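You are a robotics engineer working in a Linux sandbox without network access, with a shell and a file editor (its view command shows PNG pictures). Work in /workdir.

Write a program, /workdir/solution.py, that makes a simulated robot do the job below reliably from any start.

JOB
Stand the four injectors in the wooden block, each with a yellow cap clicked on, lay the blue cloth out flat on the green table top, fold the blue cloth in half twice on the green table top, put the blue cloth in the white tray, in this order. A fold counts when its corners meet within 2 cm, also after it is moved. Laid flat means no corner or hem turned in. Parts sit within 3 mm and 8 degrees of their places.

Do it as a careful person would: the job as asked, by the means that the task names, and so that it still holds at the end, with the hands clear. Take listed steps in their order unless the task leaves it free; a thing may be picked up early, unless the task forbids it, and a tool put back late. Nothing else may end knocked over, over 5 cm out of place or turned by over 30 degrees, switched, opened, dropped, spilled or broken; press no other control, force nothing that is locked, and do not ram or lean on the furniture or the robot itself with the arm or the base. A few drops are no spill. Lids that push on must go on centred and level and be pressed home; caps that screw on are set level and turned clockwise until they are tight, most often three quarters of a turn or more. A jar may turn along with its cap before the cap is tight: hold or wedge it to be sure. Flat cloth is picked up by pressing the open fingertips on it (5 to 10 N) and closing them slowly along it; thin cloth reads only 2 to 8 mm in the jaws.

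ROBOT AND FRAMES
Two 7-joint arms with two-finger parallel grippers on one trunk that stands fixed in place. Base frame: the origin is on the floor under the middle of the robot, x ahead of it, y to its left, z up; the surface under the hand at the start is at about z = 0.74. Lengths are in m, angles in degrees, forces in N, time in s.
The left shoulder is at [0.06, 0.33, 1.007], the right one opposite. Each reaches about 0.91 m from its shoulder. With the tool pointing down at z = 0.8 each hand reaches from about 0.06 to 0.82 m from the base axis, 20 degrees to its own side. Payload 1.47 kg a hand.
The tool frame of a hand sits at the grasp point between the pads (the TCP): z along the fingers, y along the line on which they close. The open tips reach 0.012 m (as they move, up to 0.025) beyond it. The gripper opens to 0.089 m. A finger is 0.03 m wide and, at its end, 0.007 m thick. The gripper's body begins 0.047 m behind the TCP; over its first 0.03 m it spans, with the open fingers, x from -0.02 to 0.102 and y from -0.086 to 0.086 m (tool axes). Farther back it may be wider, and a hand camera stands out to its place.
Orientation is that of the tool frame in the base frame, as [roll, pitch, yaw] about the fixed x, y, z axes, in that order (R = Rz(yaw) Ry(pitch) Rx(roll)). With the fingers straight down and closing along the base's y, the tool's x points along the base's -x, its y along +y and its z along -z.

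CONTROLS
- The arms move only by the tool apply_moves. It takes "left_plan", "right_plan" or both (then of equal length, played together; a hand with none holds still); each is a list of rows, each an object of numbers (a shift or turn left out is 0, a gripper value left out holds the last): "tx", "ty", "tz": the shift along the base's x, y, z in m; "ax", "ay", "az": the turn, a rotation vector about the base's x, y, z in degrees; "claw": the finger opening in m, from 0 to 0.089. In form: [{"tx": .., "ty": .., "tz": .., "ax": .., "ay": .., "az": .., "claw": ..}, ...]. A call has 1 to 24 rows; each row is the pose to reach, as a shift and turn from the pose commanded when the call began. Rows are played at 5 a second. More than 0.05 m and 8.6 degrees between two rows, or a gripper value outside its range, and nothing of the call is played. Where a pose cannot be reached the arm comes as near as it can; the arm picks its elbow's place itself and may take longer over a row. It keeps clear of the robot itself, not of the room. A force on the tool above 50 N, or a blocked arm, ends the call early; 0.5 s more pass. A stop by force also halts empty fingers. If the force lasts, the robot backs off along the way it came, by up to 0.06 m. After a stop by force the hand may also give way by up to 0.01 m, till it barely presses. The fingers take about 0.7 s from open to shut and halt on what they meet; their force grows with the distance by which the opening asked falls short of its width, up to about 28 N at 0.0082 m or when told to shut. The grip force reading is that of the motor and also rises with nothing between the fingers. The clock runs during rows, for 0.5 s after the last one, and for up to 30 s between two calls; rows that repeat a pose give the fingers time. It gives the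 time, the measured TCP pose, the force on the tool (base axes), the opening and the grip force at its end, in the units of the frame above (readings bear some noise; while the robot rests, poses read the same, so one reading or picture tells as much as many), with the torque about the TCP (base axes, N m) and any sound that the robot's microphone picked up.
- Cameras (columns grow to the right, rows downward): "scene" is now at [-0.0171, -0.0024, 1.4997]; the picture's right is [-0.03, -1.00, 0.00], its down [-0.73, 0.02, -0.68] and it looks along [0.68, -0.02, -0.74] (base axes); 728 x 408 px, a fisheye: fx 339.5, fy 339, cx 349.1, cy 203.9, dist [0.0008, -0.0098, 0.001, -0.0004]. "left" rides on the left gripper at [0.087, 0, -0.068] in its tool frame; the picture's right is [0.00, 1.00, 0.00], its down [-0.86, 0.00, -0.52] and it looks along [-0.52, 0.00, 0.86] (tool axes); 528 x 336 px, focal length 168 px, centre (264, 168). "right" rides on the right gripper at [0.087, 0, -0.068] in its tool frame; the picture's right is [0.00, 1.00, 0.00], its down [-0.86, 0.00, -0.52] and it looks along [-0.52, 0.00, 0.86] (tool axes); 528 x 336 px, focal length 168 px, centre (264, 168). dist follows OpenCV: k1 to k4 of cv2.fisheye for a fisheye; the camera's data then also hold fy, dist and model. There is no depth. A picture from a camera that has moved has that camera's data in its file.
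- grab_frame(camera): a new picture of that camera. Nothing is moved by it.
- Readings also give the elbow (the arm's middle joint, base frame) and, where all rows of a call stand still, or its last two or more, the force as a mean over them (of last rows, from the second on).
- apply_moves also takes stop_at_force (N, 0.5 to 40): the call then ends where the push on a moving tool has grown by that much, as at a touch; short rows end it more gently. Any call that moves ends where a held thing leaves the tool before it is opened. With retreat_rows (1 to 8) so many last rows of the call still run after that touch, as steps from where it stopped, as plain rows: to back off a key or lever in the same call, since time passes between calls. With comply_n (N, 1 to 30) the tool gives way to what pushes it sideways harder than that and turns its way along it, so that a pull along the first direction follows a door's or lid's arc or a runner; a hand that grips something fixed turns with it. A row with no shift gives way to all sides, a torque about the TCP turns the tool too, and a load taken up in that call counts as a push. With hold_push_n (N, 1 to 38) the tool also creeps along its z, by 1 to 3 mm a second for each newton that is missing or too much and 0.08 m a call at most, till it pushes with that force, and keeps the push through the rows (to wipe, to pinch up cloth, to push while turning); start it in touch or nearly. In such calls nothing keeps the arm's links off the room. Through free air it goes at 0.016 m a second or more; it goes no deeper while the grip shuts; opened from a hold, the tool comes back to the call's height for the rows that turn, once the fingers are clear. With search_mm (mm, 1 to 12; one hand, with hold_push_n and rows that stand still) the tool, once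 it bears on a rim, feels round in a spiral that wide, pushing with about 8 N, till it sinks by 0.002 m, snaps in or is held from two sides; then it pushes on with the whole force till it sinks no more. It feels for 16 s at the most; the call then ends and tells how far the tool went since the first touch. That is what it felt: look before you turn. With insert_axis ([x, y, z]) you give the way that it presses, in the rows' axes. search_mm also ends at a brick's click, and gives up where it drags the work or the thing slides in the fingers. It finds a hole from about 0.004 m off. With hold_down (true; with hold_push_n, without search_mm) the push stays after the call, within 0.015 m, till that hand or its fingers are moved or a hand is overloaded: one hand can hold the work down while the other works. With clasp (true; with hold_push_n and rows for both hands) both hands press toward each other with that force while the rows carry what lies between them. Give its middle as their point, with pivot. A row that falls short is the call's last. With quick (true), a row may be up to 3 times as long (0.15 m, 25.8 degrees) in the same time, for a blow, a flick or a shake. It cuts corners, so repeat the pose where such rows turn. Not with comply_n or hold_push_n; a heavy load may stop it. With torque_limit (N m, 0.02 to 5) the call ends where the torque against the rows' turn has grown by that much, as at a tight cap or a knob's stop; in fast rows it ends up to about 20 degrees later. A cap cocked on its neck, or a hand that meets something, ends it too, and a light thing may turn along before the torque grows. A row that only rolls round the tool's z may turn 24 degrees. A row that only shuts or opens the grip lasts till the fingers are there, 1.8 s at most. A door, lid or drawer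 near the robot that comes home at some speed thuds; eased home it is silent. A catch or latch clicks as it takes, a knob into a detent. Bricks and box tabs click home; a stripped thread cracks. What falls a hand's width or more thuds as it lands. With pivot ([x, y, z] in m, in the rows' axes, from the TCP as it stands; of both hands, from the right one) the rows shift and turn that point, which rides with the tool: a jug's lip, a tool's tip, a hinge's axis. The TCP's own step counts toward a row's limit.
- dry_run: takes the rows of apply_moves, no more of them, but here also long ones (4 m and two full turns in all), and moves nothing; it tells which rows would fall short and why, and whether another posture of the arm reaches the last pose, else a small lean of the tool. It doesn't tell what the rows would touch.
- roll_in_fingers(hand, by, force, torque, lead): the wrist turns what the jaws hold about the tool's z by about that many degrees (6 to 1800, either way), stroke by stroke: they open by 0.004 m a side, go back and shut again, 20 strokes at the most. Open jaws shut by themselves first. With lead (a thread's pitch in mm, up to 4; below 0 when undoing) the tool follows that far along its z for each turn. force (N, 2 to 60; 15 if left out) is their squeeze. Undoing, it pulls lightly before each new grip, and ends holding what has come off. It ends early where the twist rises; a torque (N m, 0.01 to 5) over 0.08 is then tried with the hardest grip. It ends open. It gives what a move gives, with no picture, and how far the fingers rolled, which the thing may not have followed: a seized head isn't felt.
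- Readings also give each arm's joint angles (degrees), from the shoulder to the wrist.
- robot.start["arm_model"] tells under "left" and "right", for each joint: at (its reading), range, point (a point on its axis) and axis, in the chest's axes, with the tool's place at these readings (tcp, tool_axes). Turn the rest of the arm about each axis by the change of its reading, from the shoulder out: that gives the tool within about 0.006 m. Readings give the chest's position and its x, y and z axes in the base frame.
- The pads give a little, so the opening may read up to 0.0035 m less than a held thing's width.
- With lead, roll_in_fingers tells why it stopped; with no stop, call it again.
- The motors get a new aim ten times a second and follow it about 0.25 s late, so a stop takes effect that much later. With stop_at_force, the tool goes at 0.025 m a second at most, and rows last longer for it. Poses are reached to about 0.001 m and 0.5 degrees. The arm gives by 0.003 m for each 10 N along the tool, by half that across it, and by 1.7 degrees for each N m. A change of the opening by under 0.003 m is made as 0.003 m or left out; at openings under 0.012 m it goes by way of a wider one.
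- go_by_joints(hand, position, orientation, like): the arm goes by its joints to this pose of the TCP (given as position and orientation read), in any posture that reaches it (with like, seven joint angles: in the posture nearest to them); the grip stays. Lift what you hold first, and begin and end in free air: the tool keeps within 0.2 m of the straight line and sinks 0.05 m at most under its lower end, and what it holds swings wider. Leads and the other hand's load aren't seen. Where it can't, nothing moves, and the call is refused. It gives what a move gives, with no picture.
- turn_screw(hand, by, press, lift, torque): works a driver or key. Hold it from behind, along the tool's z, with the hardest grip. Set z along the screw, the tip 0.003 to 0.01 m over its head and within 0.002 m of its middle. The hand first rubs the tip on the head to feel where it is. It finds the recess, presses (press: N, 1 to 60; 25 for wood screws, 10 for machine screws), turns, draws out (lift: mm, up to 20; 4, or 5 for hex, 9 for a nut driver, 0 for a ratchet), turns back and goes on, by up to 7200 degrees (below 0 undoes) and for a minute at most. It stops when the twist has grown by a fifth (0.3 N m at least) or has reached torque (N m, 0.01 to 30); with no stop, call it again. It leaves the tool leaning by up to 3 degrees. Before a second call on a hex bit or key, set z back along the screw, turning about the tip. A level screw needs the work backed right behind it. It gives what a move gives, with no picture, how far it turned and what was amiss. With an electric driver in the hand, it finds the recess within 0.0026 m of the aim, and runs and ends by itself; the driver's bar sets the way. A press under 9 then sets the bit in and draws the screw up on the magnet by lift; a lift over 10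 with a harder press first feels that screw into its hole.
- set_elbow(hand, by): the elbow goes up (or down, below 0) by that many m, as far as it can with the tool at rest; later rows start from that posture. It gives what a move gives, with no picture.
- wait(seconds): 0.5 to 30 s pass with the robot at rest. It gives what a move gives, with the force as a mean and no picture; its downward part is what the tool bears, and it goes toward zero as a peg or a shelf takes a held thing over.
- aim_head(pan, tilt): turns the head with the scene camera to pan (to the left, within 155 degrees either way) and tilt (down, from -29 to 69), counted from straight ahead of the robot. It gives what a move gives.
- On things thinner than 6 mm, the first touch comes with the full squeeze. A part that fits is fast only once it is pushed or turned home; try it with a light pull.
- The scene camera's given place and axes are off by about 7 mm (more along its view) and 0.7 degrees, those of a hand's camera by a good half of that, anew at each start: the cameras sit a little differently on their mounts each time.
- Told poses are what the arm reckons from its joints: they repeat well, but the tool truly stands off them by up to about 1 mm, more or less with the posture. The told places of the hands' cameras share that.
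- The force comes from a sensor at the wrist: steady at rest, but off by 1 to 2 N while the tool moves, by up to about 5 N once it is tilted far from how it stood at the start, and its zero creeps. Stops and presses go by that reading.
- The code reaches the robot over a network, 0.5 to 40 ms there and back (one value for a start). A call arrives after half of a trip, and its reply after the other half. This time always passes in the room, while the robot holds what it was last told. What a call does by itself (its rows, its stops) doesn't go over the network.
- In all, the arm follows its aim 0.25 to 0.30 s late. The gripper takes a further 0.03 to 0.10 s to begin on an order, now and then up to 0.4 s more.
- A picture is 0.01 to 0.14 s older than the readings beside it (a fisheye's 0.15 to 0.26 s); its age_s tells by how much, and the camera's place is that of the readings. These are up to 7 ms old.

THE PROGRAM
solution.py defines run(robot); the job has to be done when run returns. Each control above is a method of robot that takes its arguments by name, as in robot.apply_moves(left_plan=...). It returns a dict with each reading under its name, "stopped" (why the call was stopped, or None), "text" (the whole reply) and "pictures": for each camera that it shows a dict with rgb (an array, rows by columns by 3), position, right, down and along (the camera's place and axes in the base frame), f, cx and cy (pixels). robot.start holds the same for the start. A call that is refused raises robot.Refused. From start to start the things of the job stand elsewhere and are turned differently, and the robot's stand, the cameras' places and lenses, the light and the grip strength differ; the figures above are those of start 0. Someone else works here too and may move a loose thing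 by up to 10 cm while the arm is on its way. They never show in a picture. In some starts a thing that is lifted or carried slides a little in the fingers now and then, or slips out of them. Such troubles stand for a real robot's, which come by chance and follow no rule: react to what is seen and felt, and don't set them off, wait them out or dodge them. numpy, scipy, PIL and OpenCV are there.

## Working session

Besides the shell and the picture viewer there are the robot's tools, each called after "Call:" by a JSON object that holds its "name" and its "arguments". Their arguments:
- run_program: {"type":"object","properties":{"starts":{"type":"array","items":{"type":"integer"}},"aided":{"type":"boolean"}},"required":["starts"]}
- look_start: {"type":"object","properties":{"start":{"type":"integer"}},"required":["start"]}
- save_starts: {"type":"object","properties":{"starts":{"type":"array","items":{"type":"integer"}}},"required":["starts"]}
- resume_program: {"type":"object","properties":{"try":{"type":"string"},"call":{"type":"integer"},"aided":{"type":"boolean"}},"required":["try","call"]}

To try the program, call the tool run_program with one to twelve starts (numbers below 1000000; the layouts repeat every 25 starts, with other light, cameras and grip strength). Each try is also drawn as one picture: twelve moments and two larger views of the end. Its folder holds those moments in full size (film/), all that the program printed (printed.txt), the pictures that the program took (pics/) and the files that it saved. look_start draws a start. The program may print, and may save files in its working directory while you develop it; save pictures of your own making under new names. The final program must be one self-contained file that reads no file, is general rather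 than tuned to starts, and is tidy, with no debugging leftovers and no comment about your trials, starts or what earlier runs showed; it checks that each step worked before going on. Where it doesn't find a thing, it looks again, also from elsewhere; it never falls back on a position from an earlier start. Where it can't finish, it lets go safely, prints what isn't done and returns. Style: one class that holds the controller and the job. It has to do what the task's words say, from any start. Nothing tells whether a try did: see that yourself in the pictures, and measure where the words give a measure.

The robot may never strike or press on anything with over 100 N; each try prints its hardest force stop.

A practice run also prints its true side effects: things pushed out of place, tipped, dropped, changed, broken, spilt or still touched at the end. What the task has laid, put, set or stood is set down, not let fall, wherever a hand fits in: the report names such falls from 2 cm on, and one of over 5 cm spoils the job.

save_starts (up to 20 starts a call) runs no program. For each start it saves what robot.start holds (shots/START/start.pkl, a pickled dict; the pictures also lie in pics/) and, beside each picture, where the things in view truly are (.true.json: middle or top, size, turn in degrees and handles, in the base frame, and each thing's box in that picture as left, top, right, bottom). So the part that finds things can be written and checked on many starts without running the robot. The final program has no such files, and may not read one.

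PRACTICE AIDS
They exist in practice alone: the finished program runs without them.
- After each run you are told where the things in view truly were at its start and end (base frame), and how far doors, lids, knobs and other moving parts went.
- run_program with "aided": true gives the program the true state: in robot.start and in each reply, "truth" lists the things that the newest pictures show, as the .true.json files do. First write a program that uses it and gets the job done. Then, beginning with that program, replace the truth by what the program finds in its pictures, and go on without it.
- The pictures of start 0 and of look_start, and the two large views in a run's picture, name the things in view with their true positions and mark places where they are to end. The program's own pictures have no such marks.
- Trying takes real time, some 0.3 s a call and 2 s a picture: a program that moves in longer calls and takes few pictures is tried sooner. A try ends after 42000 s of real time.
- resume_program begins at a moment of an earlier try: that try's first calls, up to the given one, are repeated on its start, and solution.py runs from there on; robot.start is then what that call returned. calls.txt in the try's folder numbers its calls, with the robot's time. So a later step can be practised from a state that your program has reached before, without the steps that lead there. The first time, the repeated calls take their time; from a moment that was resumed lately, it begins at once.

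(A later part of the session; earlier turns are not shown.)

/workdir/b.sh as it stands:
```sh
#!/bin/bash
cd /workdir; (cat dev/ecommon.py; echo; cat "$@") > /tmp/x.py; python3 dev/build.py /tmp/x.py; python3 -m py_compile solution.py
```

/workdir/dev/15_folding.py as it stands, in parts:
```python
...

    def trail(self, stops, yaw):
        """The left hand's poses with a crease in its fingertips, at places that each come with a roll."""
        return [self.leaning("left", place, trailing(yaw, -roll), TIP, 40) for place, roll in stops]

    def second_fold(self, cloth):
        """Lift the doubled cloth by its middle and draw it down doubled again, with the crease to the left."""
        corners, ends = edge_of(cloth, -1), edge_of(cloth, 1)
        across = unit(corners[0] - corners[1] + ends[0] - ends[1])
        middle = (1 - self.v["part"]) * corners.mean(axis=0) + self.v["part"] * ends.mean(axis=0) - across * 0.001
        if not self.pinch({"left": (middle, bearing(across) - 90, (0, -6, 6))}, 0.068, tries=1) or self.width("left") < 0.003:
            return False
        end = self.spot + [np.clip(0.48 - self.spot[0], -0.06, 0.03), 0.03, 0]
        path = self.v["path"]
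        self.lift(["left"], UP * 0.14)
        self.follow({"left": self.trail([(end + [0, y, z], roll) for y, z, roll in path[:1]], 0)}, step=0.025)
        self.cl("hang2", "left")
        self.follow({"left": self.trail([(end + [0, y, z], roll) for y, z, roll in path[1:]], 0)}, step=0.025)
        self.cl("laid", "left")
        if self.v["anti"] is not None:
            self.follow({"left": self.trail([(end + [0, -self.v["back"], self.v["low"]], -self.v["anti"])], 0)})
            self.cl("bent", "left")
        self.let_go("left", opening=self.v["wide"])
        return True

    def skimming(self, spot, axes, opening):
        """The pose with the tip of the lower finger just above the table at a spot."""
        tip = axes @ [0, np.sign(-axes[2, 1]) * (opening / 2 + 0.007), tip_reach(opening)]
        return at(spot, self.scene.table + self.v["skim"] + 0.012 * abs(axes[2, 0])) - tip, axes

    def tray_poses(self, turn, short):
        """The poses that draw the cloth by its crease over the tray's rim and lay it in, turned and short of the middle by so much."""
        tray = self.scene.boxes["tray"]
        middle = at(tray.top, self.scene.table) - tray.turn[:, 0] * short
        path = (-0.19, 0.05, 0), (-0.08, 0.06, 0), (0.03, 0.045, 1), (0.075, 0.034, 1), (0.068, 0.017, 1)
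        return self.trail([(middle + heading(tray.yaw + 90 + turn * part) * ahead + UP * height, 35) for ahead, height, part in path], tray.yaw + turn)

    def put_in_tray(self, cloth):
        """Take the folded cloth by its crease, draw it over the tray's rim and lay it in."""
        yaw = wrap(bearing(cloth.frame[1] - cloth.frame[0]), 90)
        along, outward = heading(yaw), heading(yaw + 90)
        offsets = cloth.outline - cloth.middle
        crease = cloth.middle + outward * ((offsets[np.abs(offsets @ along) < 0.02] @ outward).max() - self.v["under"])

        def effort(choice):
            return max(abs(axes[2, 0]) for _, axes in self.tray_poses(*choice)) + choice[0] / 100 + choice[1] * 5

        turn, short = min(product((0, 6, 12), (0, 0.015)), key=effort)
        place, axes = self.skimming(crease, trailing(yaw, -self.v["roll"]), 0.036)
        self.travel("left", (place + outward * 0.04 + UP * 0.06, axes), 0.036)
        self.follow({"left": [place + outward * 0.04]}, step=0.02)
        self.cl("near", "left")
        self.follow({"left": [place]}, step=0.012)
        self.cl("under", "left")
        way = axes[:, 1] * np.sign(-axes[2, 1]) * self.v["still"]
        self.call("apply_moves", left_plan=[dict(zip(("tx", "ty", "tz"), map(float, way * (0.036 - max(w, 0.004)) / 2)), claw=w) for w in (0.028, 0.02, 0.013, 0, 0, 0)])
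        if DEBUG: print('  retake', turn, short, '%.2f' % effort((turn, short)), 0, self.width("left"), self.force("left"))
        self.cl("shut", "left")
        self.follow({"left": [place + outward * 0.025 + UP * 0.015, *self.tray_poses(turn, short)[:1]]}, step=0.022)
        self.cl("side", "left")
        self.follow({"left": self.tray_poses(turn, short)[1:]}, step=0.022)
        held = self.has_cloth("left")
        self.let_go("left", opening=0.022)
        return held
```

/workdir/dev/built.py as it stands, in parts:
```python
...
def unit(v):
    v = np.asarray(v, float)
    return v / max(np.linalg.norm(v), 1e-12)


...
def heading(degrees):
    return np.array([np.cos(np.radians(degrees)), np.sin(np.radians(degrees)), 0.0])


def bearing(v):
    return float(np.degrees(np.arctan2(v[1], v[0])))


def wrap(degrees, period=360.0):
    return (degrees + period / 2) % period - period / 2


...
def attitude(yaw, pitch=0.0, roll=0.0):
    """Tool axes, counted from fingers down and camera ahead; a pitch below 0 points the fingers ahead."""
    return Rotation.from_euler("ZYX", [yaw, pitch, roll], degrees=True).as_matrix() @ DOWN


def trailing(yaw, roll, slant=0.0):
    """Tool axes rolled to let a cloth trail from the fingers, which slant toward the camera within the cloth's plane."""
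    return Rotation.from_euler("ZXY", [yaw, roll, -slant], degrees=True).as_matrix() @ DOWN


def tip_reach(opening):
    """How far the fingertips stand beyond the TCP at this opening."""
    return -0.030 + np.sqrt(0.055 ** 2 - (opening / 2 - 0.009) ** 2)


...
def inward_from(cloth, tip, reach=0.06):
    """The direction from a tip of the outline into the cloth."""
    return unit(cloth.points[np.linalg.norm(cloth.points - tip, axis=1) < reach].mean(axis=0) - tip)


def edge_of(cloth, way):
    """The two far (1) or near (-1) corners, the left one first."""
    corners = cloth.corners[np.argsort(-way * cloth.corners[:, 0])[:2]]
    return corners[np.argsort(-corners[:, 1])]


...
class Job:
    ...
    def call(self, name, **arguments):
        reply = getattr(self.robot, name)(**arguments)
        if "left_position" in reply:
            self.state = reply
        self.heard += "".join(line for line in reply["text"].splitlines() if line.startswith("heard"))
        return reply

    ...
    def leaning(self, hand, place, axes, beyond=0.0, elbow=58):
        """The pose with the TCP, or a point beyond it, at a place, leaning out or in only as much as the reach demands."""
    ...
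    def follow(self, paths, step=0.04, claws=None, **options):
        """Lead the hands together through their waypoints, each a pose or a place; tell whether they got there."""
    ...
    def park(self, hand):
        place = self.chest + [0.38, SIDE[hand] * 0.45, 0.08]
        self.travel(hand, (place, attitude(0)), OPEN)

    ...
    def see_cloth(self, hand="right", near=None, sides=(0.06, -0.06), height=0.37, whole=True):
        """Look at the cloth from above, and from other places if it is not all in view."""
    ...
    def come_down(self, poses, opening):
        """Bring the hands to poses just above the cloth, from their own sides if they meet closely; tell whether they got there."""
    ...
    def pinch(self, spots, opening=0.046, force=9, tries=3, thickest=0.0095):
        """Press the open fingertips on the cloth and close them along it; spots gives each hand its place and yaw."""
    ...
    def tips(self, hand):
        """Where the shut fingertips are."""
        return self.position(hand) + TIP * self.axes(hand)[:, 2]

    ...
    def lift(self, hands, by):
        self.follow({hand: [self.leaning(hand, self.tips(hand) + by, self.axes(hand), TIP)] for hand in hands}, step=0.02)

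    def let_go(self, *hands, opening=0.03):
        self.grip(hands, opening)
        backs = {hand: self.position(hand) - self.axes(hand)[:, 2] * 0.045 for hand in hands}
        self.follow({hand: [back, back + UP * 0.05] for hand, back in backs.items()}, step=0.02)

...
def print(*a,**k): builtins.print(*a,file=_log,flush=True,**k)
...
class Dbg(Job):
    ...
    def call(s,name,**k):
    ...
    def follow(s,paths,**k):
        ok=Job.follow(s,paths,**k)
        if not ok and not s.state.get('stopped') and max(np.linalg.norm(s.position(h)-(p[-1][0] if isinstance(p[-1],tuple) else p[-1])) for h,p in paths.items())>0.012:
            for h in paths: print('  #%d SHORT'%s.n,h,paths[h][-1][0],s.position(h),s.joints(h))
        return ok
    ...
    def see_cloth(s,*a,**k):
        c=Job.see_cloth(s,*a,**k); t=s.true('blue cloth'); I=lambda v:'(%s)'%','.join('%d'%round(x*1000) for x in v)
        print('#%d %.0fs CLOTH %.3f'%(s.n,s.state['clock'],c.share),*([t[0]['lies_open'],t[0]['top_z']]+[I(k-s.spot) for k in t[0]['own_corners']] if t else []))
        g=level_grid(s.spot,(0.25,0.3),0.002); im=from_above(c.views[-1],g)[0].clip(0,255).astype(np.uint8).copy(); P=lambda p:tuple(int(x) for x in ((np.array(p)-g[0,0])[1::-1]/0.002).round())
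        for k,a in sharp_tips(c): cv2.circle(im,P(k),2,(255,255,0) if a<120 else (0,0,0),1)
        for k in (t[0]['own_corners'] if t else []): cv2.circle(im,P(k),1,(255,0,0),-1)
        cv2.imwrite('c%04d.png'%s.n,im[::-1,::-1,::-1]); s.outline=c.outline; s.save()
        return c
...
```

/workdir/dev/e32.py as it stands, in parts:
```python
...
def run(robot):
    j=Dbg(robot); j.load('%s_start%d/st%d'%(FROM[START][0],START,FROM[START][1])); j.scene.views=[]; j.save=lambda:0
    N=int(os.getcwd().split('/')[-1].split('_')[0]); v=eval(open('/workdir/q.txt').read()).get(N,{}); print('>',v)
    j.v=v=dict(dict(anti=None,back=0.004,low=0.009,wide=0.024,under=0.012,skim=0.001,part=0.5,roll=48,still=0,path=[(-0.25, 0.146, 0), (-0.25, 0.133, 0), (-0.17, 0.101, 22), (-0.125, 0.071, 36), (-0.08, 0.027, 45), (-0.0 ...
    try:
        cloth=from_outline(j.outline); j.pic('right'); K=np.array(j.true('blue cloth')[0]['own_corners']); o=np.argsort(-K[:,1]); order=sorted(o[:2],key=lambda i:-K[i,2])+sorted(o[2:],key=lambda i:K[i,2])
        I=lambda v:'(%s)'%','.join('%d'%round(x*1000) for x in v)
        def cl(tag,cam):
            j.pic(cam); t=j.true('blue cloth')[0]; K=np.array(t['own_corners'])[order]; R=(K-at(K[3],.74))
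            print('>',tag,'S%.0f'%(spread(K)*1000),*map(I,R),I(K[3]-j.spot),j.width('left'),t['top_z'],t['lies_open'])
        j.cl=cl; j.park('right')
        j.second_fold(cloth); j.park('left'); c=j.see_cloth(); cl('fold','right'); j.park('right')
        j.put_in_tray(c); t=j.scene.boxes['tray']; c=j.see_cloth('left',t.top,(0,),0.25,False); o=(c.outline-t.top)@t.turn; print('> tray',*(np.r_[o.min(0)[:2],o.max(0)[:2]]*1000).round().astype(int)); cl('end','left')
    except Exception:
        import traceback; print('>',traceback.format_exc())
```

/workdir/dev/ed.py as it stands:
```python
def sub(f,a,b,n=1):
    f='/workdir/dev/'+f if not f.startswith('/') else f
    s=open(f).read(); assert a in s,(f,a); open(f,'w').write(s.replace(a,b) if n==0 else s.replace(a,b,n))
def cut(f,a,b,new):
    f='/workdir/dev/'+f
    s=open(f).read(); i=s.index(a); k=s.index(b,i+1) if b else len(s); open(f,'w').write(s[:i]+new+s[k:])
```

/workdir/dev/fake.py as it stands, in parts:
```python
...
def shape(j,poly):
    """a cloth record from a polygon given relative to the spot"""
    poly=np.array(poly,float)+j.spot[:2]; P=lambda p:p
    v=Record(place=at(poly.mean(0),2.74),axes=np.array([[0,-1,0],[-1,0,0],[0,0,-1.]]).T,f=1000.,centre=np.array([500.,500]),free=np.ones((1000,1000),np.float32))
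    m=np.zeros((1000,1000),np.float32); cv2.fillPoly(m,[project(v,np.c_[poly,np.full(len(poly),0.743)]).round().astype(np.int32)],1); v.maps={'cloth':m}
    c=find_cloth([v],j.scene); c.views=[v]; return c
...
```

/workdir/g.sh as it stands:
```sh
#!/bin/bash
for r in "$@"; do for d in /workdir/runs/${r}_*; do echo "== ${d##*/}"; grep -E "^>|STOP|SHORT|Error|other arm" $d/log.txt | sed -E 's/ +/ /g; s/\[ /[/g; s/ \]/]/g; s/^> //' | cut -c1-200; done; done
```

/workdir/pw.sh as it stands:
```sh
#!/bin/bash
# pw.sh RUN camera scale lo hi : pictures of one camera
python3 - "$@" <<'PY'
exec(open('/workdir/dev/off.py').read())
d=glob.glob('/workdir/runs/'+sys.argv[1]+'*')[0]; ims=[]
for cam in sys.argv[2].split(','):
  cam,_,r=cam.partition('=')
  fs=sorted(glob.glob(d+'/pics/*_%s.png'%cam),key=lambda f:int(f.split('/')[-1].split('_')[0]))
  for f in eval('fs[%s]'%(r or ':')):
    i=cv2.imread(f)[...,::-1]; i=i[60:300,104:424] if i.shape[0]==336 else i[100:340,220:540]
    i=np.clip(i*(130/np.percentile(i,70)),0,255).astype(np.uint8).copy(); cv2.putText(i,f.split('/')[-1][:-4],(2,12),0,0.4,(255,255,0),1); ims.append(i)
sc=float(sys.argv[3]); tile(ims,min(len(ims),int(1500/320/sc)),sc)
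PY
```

```bash
cd /workdir && python3 - <<'E'
exec(open('dev/ed.py').read())
f='15_folding.py'
cut(f,"    def put_in_tray",None,'''    def take_crease(self, cloth):
        """Pin all layers with one fingertip behind the crease, and sweep the crease up against it with the other."""
        yaw = wrap(bearing(cloth.frame[1] - cloth.frame[0]), 90)
        along, outward = heading(yaw), heading(yaw + 90)
        offsets = cloth.outline - cloth.middle
        reach = offsets[np.abs(offsets @ along) < 0.02] @ outward
        pin = at(cloth.middle + outward * (reach.min() + self.v["pin"]), self.scene.table + 0.016)
        opening = reach.max() - reach.min() - self.v["pin"] + 0.014

        def pose(width):
            axes = trailing(yaw, -np.degrees(self.v["drop"] / (width + 0.012)))
            return pin - axes @ [0, width / 2, tip_reach(width)], axes

        self.come_down({"left": pose(opening)}, opening)
        self.call("apply_moves", left_plan=[{}] * 3, hold_push_n=self.v["force"])
        self.cl("pinned", "left")
        rows = []
        for width in [*np.arange(opening - 0.005, 0.0125, -0.005), 0, 0, 0, 0]:
            (place, axes), (start, turned) = pose(max(width, 0.009)), pose(opening)
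            rows.append(dict(zip(("tx", "ty", "ax", "ay", "az", "claw"), map(float, np.r_[
                (place - start)[:2] * self.v["still"], Rotation.from_matrix(axes @ turned.T).as_rotvec(degrees=True), width]))))
        for part in (rows[:5], rows[5:]):
            self.call("apply_moves", left_plan=part, hold_push_n=self.v["force"])
            for row in rows[5:]:
                row.update({key: row[key] - rows[4][key] for key in row if key != "claw"})
            self.cl("shut", "left")
        return yaw
''')
s=open('dev/e32.py').read()
s=s[:s.index("        j.second_fold(cloth)")]+'''        j.second_fold(cloth)
        for k in range(v['cycles']+1):
            c=j.see_cloth('left',j.spot+[0,-0.03,0],(0.03,),0.22,False); cl('fold','left')
            if k==v['cycles']: break
            j.take_crease(c); p=j.tips('left'); e=j.spot+[0.04*(-1)**k,0.03+0.02*k,0]
            j.follow({'left':j.trail([(p+[0,0.015,0.02],15),(e+[0.02*(-1)**k,-0.02,0.045],35),(e+[0,0.03,0.012],45)],0)},step=0.022); cl('drag','left')
            j.let_go('left',opening=v['wide'])
'''+s[s.index("    except Exception"):]
s=s.replace("still=0,","still=1,pin=0.11,drop=0.0035,force=9,cycles=2,").replace("part=0.5","part=0.45")
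open('dev/e33.py','w').write(s)
E
./b.sh dev/e33.py; echo "{63:dict(),64:dict(still=0,pin=0.1)}" > q.txt
cat > p2.sh <<'E'
#!/bin/bash
cd /workdir; c=$1; sc=$2; shift; shift; for r in "$@"; do ./pw.sh $r $c $sc; cp pics/m.png /tmp/p_$r.png; done
python3 -c "
import cv2,sys,numpy as np; I=[cv2.imread('/tmp/p_%s.png'%r) for r in sys.argv[1:]]; W=max(i.shape[1] for i in I); cv2.imwrite('pics/m.png',np.vstack([np.pad(i,((0,0),(0,W-i.shape[1]),(0,0))) for i in I]))" "$@"
E
chmod +x p2.sh; python3 -c "
exec(open('dev/off.py').read()); print(trailing(0,-10))"
```

```text
[[ 1.     0.     0.   ]
 [ 0.    -0.985 -0.174]
 [ 0.     0.174 -0.985]]
```

Call:
{"name": "resume_program", "arguments": {"try": "041_start126", "call": 176, "aided": true}}

```text
start 126: the program ran to its end; ended at 461 s after 52 calls; force stops 0; side effects: none; picture: runs/063_start126/film.png
truly, at the start (base frame, m): tested injector middle [0.57, 0.344, 0.802], turned -90.0 degrees; tested injector middle [0.57, 0.298, 0.802], turned -90.0 degrees; tested injector middle [0.57, 0.252, 0.802], turned -90.0 degrees; tested injector middle [0.57, 0.206, 0.802], turned -90.0 degrees; yellow dust cap middle [0.528, 0.278, 0.759], turned -95.0 degrees; yellow dust cap middle [0.524, 0.373, 0.759], turned 161.0 degrees; yellow dust cap middle [0.529, 0.33, 0.759], turned 143.0 degrees; yellow dust cap middle [0.407, 0.355, 0.759], turned 63.0 degrees; blue cloth middle [0.413, -0.366, 0.757], its own corners [[0.519, -0.292, 0.741], [0.479, -0.402, 0.741], [0.343, -0.378, 0.741], [0.331, -0.284, 0.741]], 29% lying open; green table top top [0.67, 0.09, 0.74], turned -90.0 degrees; cloth tray top [0.74, 0.275, 0.744], turned -90.0 degrees; carrying block middle [0.472, 0.275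, 0.777], turned -90.0 degrees; injector board middle [0.48, 0.275, 0.77], turned -90.0 degrees; red peg middle [0.685, -0.255, 0.746], turned -4.0 degrees; yellow peg middle [0.685, -0.305, 0.746], turned 5.0 degrees
truly, at the end (base frame, m): tested injector middle [0.57, 0.344, 0.802], turned -90.0 degrees; tested injector middle [0.57, 0.298, 0.802], turned -90.0 degrees; tested injector middle [0.57, 0.252, 0.802], turned -90.0 degrees; tested injector middle [0.57, 0.206, 0.802], turned -90.0 degrees; blue cloth middle [0.447, -0.025, 0.745], its own corners [[0.372, -0.088, 0.744], [0.372, -0.087, 0.751], [0.385, -0.116, 0.741], [0.386, -0.118, 0.744]], 27% lying open; green table top top [0.67, 0.09, 0.74], turned -90.0 degrees; red peg middle [0.685, -0.255, 0.746], turned -4.0 degrees; yellow peg middle [0.685, -0.305, 0.746], turned 5.0 degrees; carrying block middle [0.472, 0.275, 0.777], turned -90.0 degrees; injector board middle [0.48, 0.275, 0.77], turned -90.0 degrees; peg tin middle [0.795, -0.275, 0.755], turned 0.0 degrees
```

```bash
cd /workdir && ./g.sh 063 && ./pw.sh 063 left=1: 0.78
```

```text
== 063_start126
{}
hang2 S32 (9,30,13) (6,20,13) (2,10,15) (0,0,20) (-74,-242,20) 0.0039 0.917 0.07
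laid S7 (0,4,1) (4,-2,1) (0,-1,2) (0,0,7) (-85,-84,7) 0.0039 0.77 0.25
fold S7 (0,4,1) (4,-2,1) (-1,-1,2) (0,0,7) (-85,-84,7) 0.0888 0.769 0.25
pinned S7 (0,4,1) (4,-2,1) (0,-1,2) (0,0,7) (-85,-84,7) 0.0657 0.769 0.25
shut S9 (0,3,1) (4,-3,1) (0,-1,2) (0,0,8) (-84,-83,8) 0.0393 0.767 0.25
shut S8 (0,4,1) (4,-2,2) (-1,-1,2) (0,0,8) (-83,-83,8) 0.0135 0.773 0.23
drag S9 (0,-1,1) (3,-5,2) (-1,-1,3) (0,0,9) (-39,-53,9) 0.0135 0.769 0.24
fold S8 (0,-1,1) (3,-5,2) (-1,-1,3) (0,0,8) (-39,-53,8) 0.0885 0.769 0.26
pinned S8 (0,-1,1) (3,-5,2) (-1,-1,3) (0,0,8) (-39,-53,8) 0.0603 0.769 0.26
shut S9 (0,-1,1) (4,-5,2) (0,-1,3) (0,0,9) (-38,-50,9) 0.0351 0.769 0.25
shut S8 (0,0,1) (3,-4,2) (0,0,3) (0,0,8) (-40,-50,8) 0.0135 0.77 0.23
drag S36 (12,-29,1) (14,-32,4) (-1,-1,4) (0,0,11) (-118,-37,11) 0.0132 0.769 0.27
fold S35 (13,-29,1) (14,-31,4) (0,-1,4) (0,0,11) (-119,-37,11) 0.0888 0.766 0.27
```

View /workdir/pics/m.png

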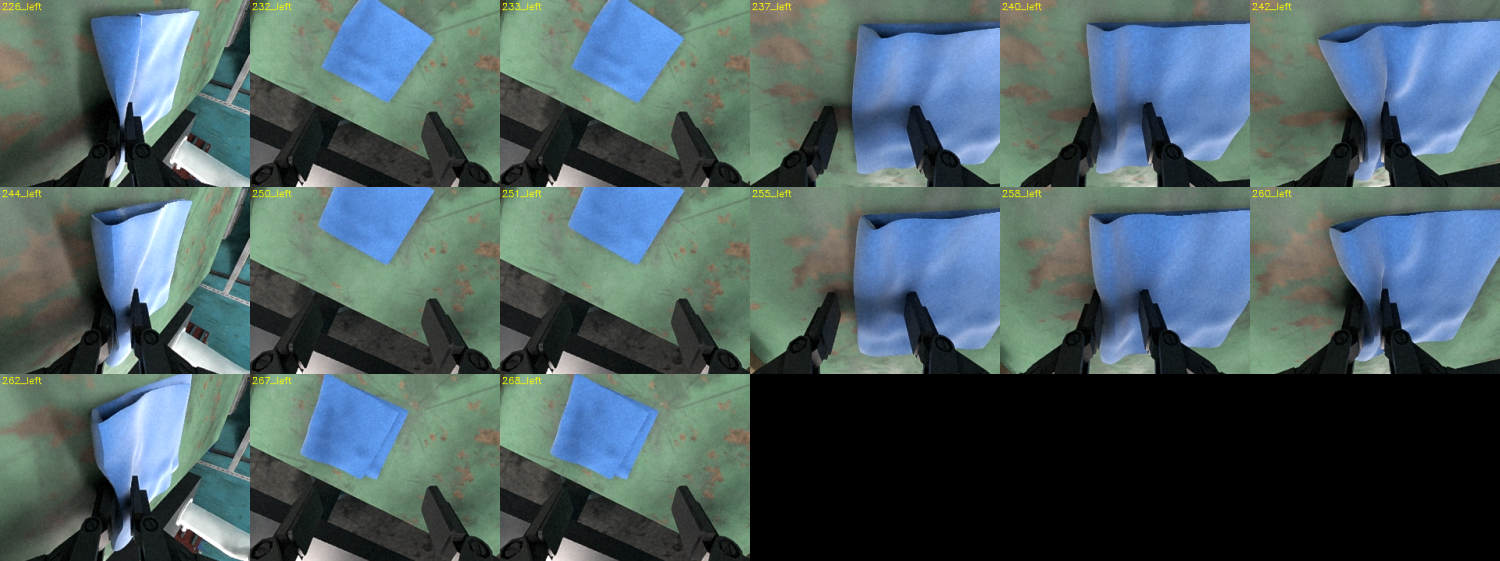

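```bash
cd /workdir && cp dev/15_folding.py dev/old15d.txt && python3 - <<'E'
exec(open('dev/ed.py').read())
f='15_folding.py'
cut(f,"    def trail(self",None,'''    def second_fold(self, cloth):
        """Lift the doubled cloth by its middle and draw it down doubled again, with its corners toward the tray."""
        corners, ends = edge_of(cloth, -1), edge_of(cloth, 1)
        across = unit(corners[0] - corners[1] + ends[0] - ends[1])
        middle = 0.57 * corners.mean(axis=0) + 0.43 * ends.mean(axis=0) + across * 0.001
        if not self.pinch({"right": (middle, bearing(across) - 90, (0, -6, -12, 6))}, 0.068, tries=1, thickest=0.015) or self.width("right") < 0.003:
            return False
        end = self.spot + [0, -0.11, 0]
        path = (0.25, 0.146, 0), (0.25, 0.133, 0), (0.17, 0.101, 22), (0.125, 0.071, 36), (0.08, 0.027, 40), (0.045, 0.012, 40), (0, 0.009, 40)
        self.lift(["right"], UP * 0.14)
        self.follow({"right": [self.leaning("right", end + heading(70) * back + UP * height, trailing(-20, roll), TIP, 40)
                               for back, height, roll in path]}, step=0.025)
        self.cl("laid", "right")
        self.let_go("right", opening=0.024)
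        return True

    def put_in_tray(self, cloth):
        """Take the folded cloth by its four corners, draw it over the tray's rim and lay it in."""
        tray, table = self.scene.boxes["tray"], self.scene.table
        tip = max(cloth.corners, key=lambda corner: corner @ heading(115))
        way = bearing(-inward_from(cloth, tip))
        self.pinch({"left": (tip - heading(way) * self.v["depth"], way, self.v["pitch"])}, self.v["opening"], self.v["force"], 1, 0.02)
        self.cl("four", "left")
        middle = at(tray.top, table)
        stops = [(at(tip, table + 0.025), way - 15)] + [(middle + tray.turn @ point, tray.yaw + turn) for *point, turn in self.v["drag"]]
        for group in (stops[:2], stops[2:4], stops[4:]):
            self.follow({"left": [self.leaning("left", point, attitude(yaw), TIP, 45) for point, yaw in group]}, step=0.022)
            self.cl("drag", "left")
        self.let_go("left", opening=self.v["wide"])
''')
s=open('dev/e32.py').read()
i=s.index("    j.v=v=dict"); k=s.index("\n",i)
s=s[:i]+"    j.v=v=dict(dict(depth=0.033,opening=0.058,force=9,wide=0.04,pitch=(0,8,-8),drag=[(-0.04,-0.25,0.035,50),(0,-0.15,0.05,75),(0,0.03,0.05,90),(-0.03,0.07,0.03,115),(-0.052,0.058,0.012,135)]),**v)"+s[k:]
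s=s.replace("o=np.argsort(-K[:,1])","o=np.argsort(K[:,1])").replace("j.cl=cl; j.park('right')","j.cl=cl").replace("j.second_fold(cloth); j.park('left');","j.second_fold(cloth);").replace("j.width('left'),t","j.width(cam),t").replace("t['lies_open'])","t['lies_open']); j.pic('scene')")
open('dev/e34.py','w').write(s)
E
./b.sh dev/e34.py; echo "{}" > q.txt
```

```text
(no output)
```

Call:
{"name": "resume_program", "arguments": {"try": "041_start126", "call": 176, "aided": true}}

```text
start 126: the program ran to its end; ended at 460 s after 47 calls; force stops 0; side effects: none; picture: runs/064_start126/film.png
truly, at the start (base frame, m): tested injector middle [0.57, 0.344, 0.802], turned -90.0 degrees; tested injector middle [0.57, 0.298, 0.802], turned -90.0 degrees; tested injector middle [0.57, 0.252, 0.802], turned -90.0 degrees; tested injector middle [0.57, 0.206, 0.802], turned -90.0 degrees; yellow dust cap middle [0.528, 0.278, 0.759], turned -95.0 degrees; yellow dust cap middle [0.524, 0.373, 0.759], turned 161.0 degrees; yellow dust cap middle [0.529, 0.33, 0.759], turned 143.0 degrees; yellow dust cap middle [0.407, 0.355, 0.759], turned 63.0 degrees; blue cloth middle [0.413, -0.366, 0.757], its own corners [[0.519, -0.292, 0.741], [0.479, -0.402, 0.741], [0.343, -0.378, 0.741], [0.331, -0.284, 0.741]], 29% lying open; green table top top [0.67, 0.09, 0.74], turned -90.0 degrees; cloth tray top [0.74, 0.275, 0.744], turned -90.0 degrees; carrying block middle [0.472, 0.275, 0.777], turned -90.0 degrees; injector board middle [0.48, 0.275, 0.77], turned -90.0 degrees; red peg middle [0.685, -0.255, 0.746], turned -4.0 degrees; yellow peg middle [0.685, -0.305, 0.746], turned 5.0 degrees
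truly, at the end (base frame, m): tested injector middle [0.57, 0.344, 0.802], turned -90.0 degrees; tested injector middle [0.57, 0.298, 0.802], turned -90.0 degrees; tested injector middle [0.57, 0.252, 0.802], turned -90.0 degrees; tested injector middle [0.57, 0.206, 0.802], turned -90.0 degrees; blue cloth middle [0.727, 0.252, 0.76], its own corners [[0.701, 0.369, 0.745], [0.731, 0.152, 0.741], [0.663, 0.366, 0.769], [0.668, 0.361, 0.76]], 26% lying open; green table top top [0.67, 0.09, 0.74], turned -90.0 degrees; cloth tray top [0.74, 0.275, 0.744], turned -90.0 degrees; white tray middle [0.74, 0.275, 0.751], turned -90.0 degrees; carrying block middle [0.472, 0.275, 0.777], turned -90.0 degrees; injector board middle [0.48, 0.275, 0.77], turned -90.0 degrees; folded orange t-shirt middle [0.793, 0.541, 0.769], turned -89.0 degrees; folded orange t-shirt middle [0.81, 0.546, 0.749], turned -91.0 degrees; orange t-shirt middle [0.463, 0.555, 0.783], its own corners (two of the hem, then the upper outer ends) [[0.344, 0.555, 0.749], [0.502, 0.571, 0.745], [0.364, 0.44, 0.756], [0.385, 0.636, 0.749]], the middle of its top edge [0.591, 0.484, 0.746], 14% lying open; laundry tray middle [0.47, 0.547, 0.762], turned -90.0 degrees
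```

```bash
cd /workdir && ./g.sh 064 && ./pw.sh 064 scene,left 0.93
```

```text
== 064_start126
{}
laid S16 (-6,-9,1) (-3,-4,6) (0,0,10) (0,0,13) (-23,32,13) 0.0039 0.772 0.25
fold S15 (-6,-9,1) (-3,-3,6) (0,0,9) (0,0,12) (-23,32,12) 0.0885 0.769 0.26
four S33 (-4,-2,1) (0,0,8) (1,-1,25) (0,0,34) (-22,31,34) 0.0039 0.777 0.22
drag S65 (-22,17,1) (0,-2,28) (-1,-1,51) (0,0,60) (230,101,60) 0.0039 0.8 0.23
drag S195 (-17,-180,1) (5,-3,38) (0,-2,65) (0,0,74) (248,387,74) 0.0039 0.814 0.21
drag S218 (66,-205,1) (26,2,20) (2,-3,28) (0,0,37) (174,407,37) 0.0039 0.796 0.25
tray -90 -146 62 100
end S226 (68,-214,1) (38,3,5) (5,-5,20) (0,0,29) (172,416,29) 0.0888 0.793 0.26
```

View /workdir/pics/m.png

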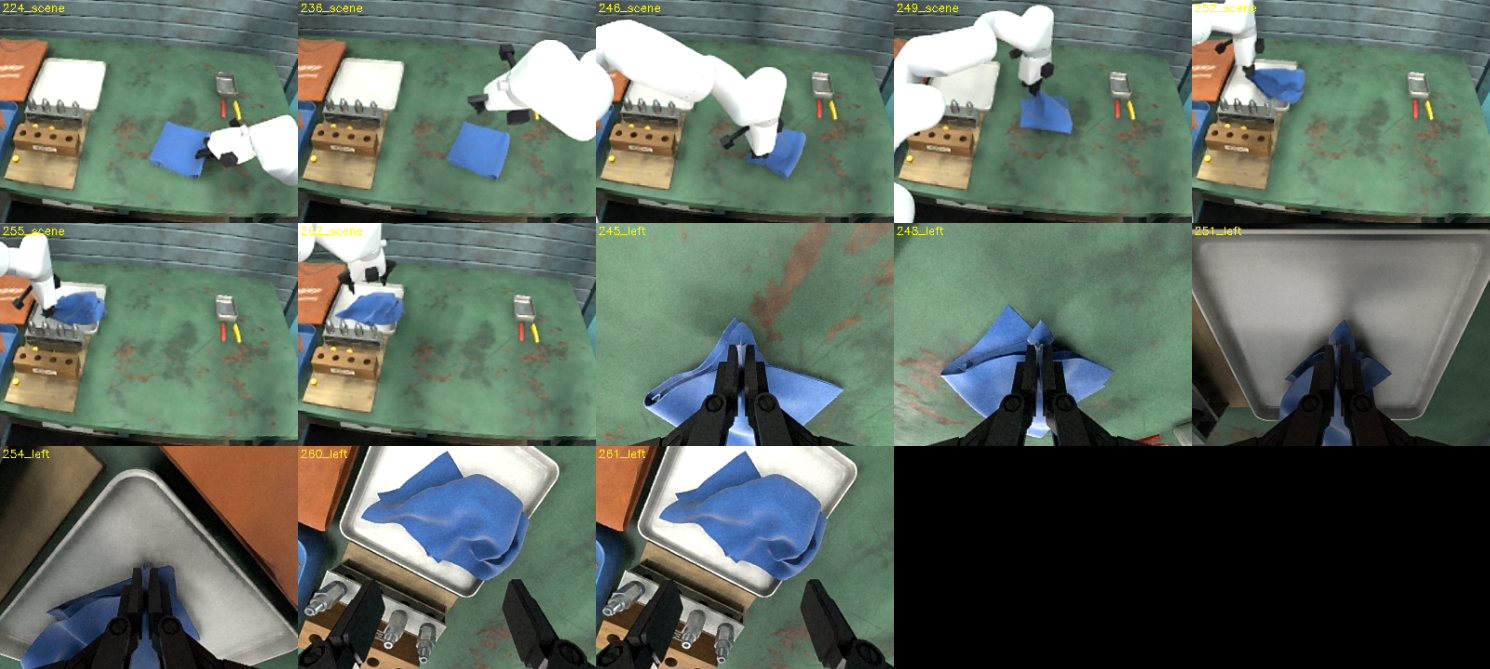

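```bash
cd /workdir && ls && ls dev && wc -l dev/[01]*.py && cat dev/15_folding.py
```

```text
__pycache__
b.sh
cl.sh
cm.sh
data
dev
dev_old
f2.sh
f3.sh
fo.sh
g.sh
km.sh
lg.sh
lg2.sh
p2.sh
pics
pv.sh
pw.sh
q.txt
runs
shots
sm.sh
solution.py
start0
tab.py
v.sh
00_head.py
02_pictures.py
03_shapes.py
04_finding.py
05_planning.py
06_cloth.py
10_motion.py
11_looking.py
12_handling.py
13_injectors.py
14_cloth.py
15_folding.py
base0.py
build.py
built.py
caps.py
dbg.py
e1.py
e10.py
e11.py
e12.py
e13.py
e14.py
e15.py
e16.py
e17.py
e18.py
e19.py
e2.py
e20.py
e21.py
e22.py
e23.py
e24.py
e25.py
e26.py
e27.py
e28.py
e29.py
e3.py
e30.py
e31.py
e32.py
e33.py
e34.py
e4.py
e5.py
e6.py
e7.py
e8.py
e9.py
ecommon.py
ed.py
fake.py
mont.py
off.py
old14.txt
old14b.txt
old14c.txt
old15.txt
old15b.txt
old15c.txt
old15d.txt
old15z.txt
old_15_folding.txt
r6.py
r7.py
show.py
t1.py
t2.py
t3.py
t4.py
tcommon.py
   101 dev/00_head.py
   119 dev/02_pictures.py
    95 dev/03_shapes.py
   316 dev/04_finding.py
   111 dev/05_planning.py
    80 dev/06_cloth.py
   217 dev/10_motion.py
   167 dev/11_looking.py
   168 dev/12_handling.py
   226 dev/13_injectors.py
   293 dev/14_cloth.py
    59 dev/15_folding.py
  1952 total

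    # ------------------------------------------------------------------ folding the cloth

    def first_fold(self, cloth):
        """Lift the cloth by the middles of two sides and draw it down doubled, with the crease ahead."""
        end = self.spot + [0.015, 0, 0]
        left, right = (edge_of(cloth, 1) + edge_of(cloth, -1)) / 2
        along = unit(right - left)
        self.facing, headings = dict.fromkeys(HANDS, 0), dict.fromkeys(HANDS, -90)
        if not self.pinch({"left": (left + along * 0.018, bearing(along)), "right": (right - along * 0.018, bearing(along))}):
            return False
        half = apart(*map(self.tips, HANDS)) / 2
        self.lift(HANDS, UP * 0.08)
        brink = -inside_by(self.scene.edges, end)
        path = [(brink - 0.03, 0.19), (brink - 0.03, 0.1), (-0.1, 0.065), (-0.04, 0.025), (0, 0.011)]
        if not self.carry({hand: [end + [x, SIDE[hand] * half, z] for x, z in path] for hand in HANDS}, headings, 0.025, -22):
            return False
        self.let_go(*HANDS, opening=0.022)
        return True

    def pull_straight(self):
        """Draw the ridges of a pinch out of both layers of the doubled cloth."""
        for way in (1, -1):
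            cloth = self.see_cloth()
            ends, opposite = edge_of(cloth, way), edge_of(cloth, -way)
            spots = ends + (opposite - ends) * 0.15
            along = unit(spots[0] - spots[1])
            self.drag({hand: (spot - SIDE[hand] * along * 0.045, spot - SIDE[hand] * along * 0.01) for hand, spot in zip(HANDS, spots)})
            self.release()

    def second_fold(self, cloth):
        """Lift the doubled cloth by its middle and draw it down doubled again, with its corners toward the tray."""
        corners, ends = edge_of(cloth, -1), edge_of(cloth, 1)
        across = unit(corners[0] - corners[1] + ends[0] - ends[1])
        middle = 0.57 * corners.mean(axis=0) + 0.43 * ends.mean(axis=0) + across * 0.001
        if not self.pinch({"right": (middle, bearing(across) - 90, (0, -6, -12, 6))}, 0.068, tries=1, thickest=0.015) or self.width("right") < 0.003:
            return False
        end = self.spot + [0, -0.11, 0]
        path = (0.25, 0.146, 0), (0.25, 0.133, 0), (0.17, 0.101, 22), (0.125, 0.071, 36), (0.08, 0.027, 40), (0.045, 0.012, 40), (0, 0.009, 40)
        self.lift(["right"], UP * 0.14)
        self.follow({"right": [self.leaning("right", end + heading(70) * back + UP * height, trailing(-20, roll), TIP, 40)
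                               for back, height, roll in path]}, step=0.025)
        self.cl("laid", "right")
        self.let_go("right", opening=0.024)
        return True

    def put_in_tray(self, cloth):
        """Take the folded cloth by its four corners, draw it over the tray's rim and lay it in."""
        tray, table = self.scene.boxes["tray"], self.scene.table
        tip = max(cloth.corners, key=lambda corner: corner @ heading(115))
        way = bearing(-inward_from(cloth, tip))
        self.pinch({"left": (tip - heading(way) * self.v["depth"], way, self.v["pitch"])}, self.v["opening"], self.v["force"], 1, 0.02)
        self.cl("four", "left")
        middle = at(tray.top, table)
        stops = [(at(tip, table + 0.025), way - 15)] + [(middle + tray.turn @ point, tray.yaw + turn) for *point, turn in self.v["drag"]]
        for group in (stops[:2], stops[2:4], stops[4:]):
            self.follow({"left": [self.leaning("left", point, attitude(yaw), TIP, 45) for point, yaw in group]}, step=0.022)
            self.cl("drag", "left")
        self.let_go("left", opening=self.v["wide"])
```

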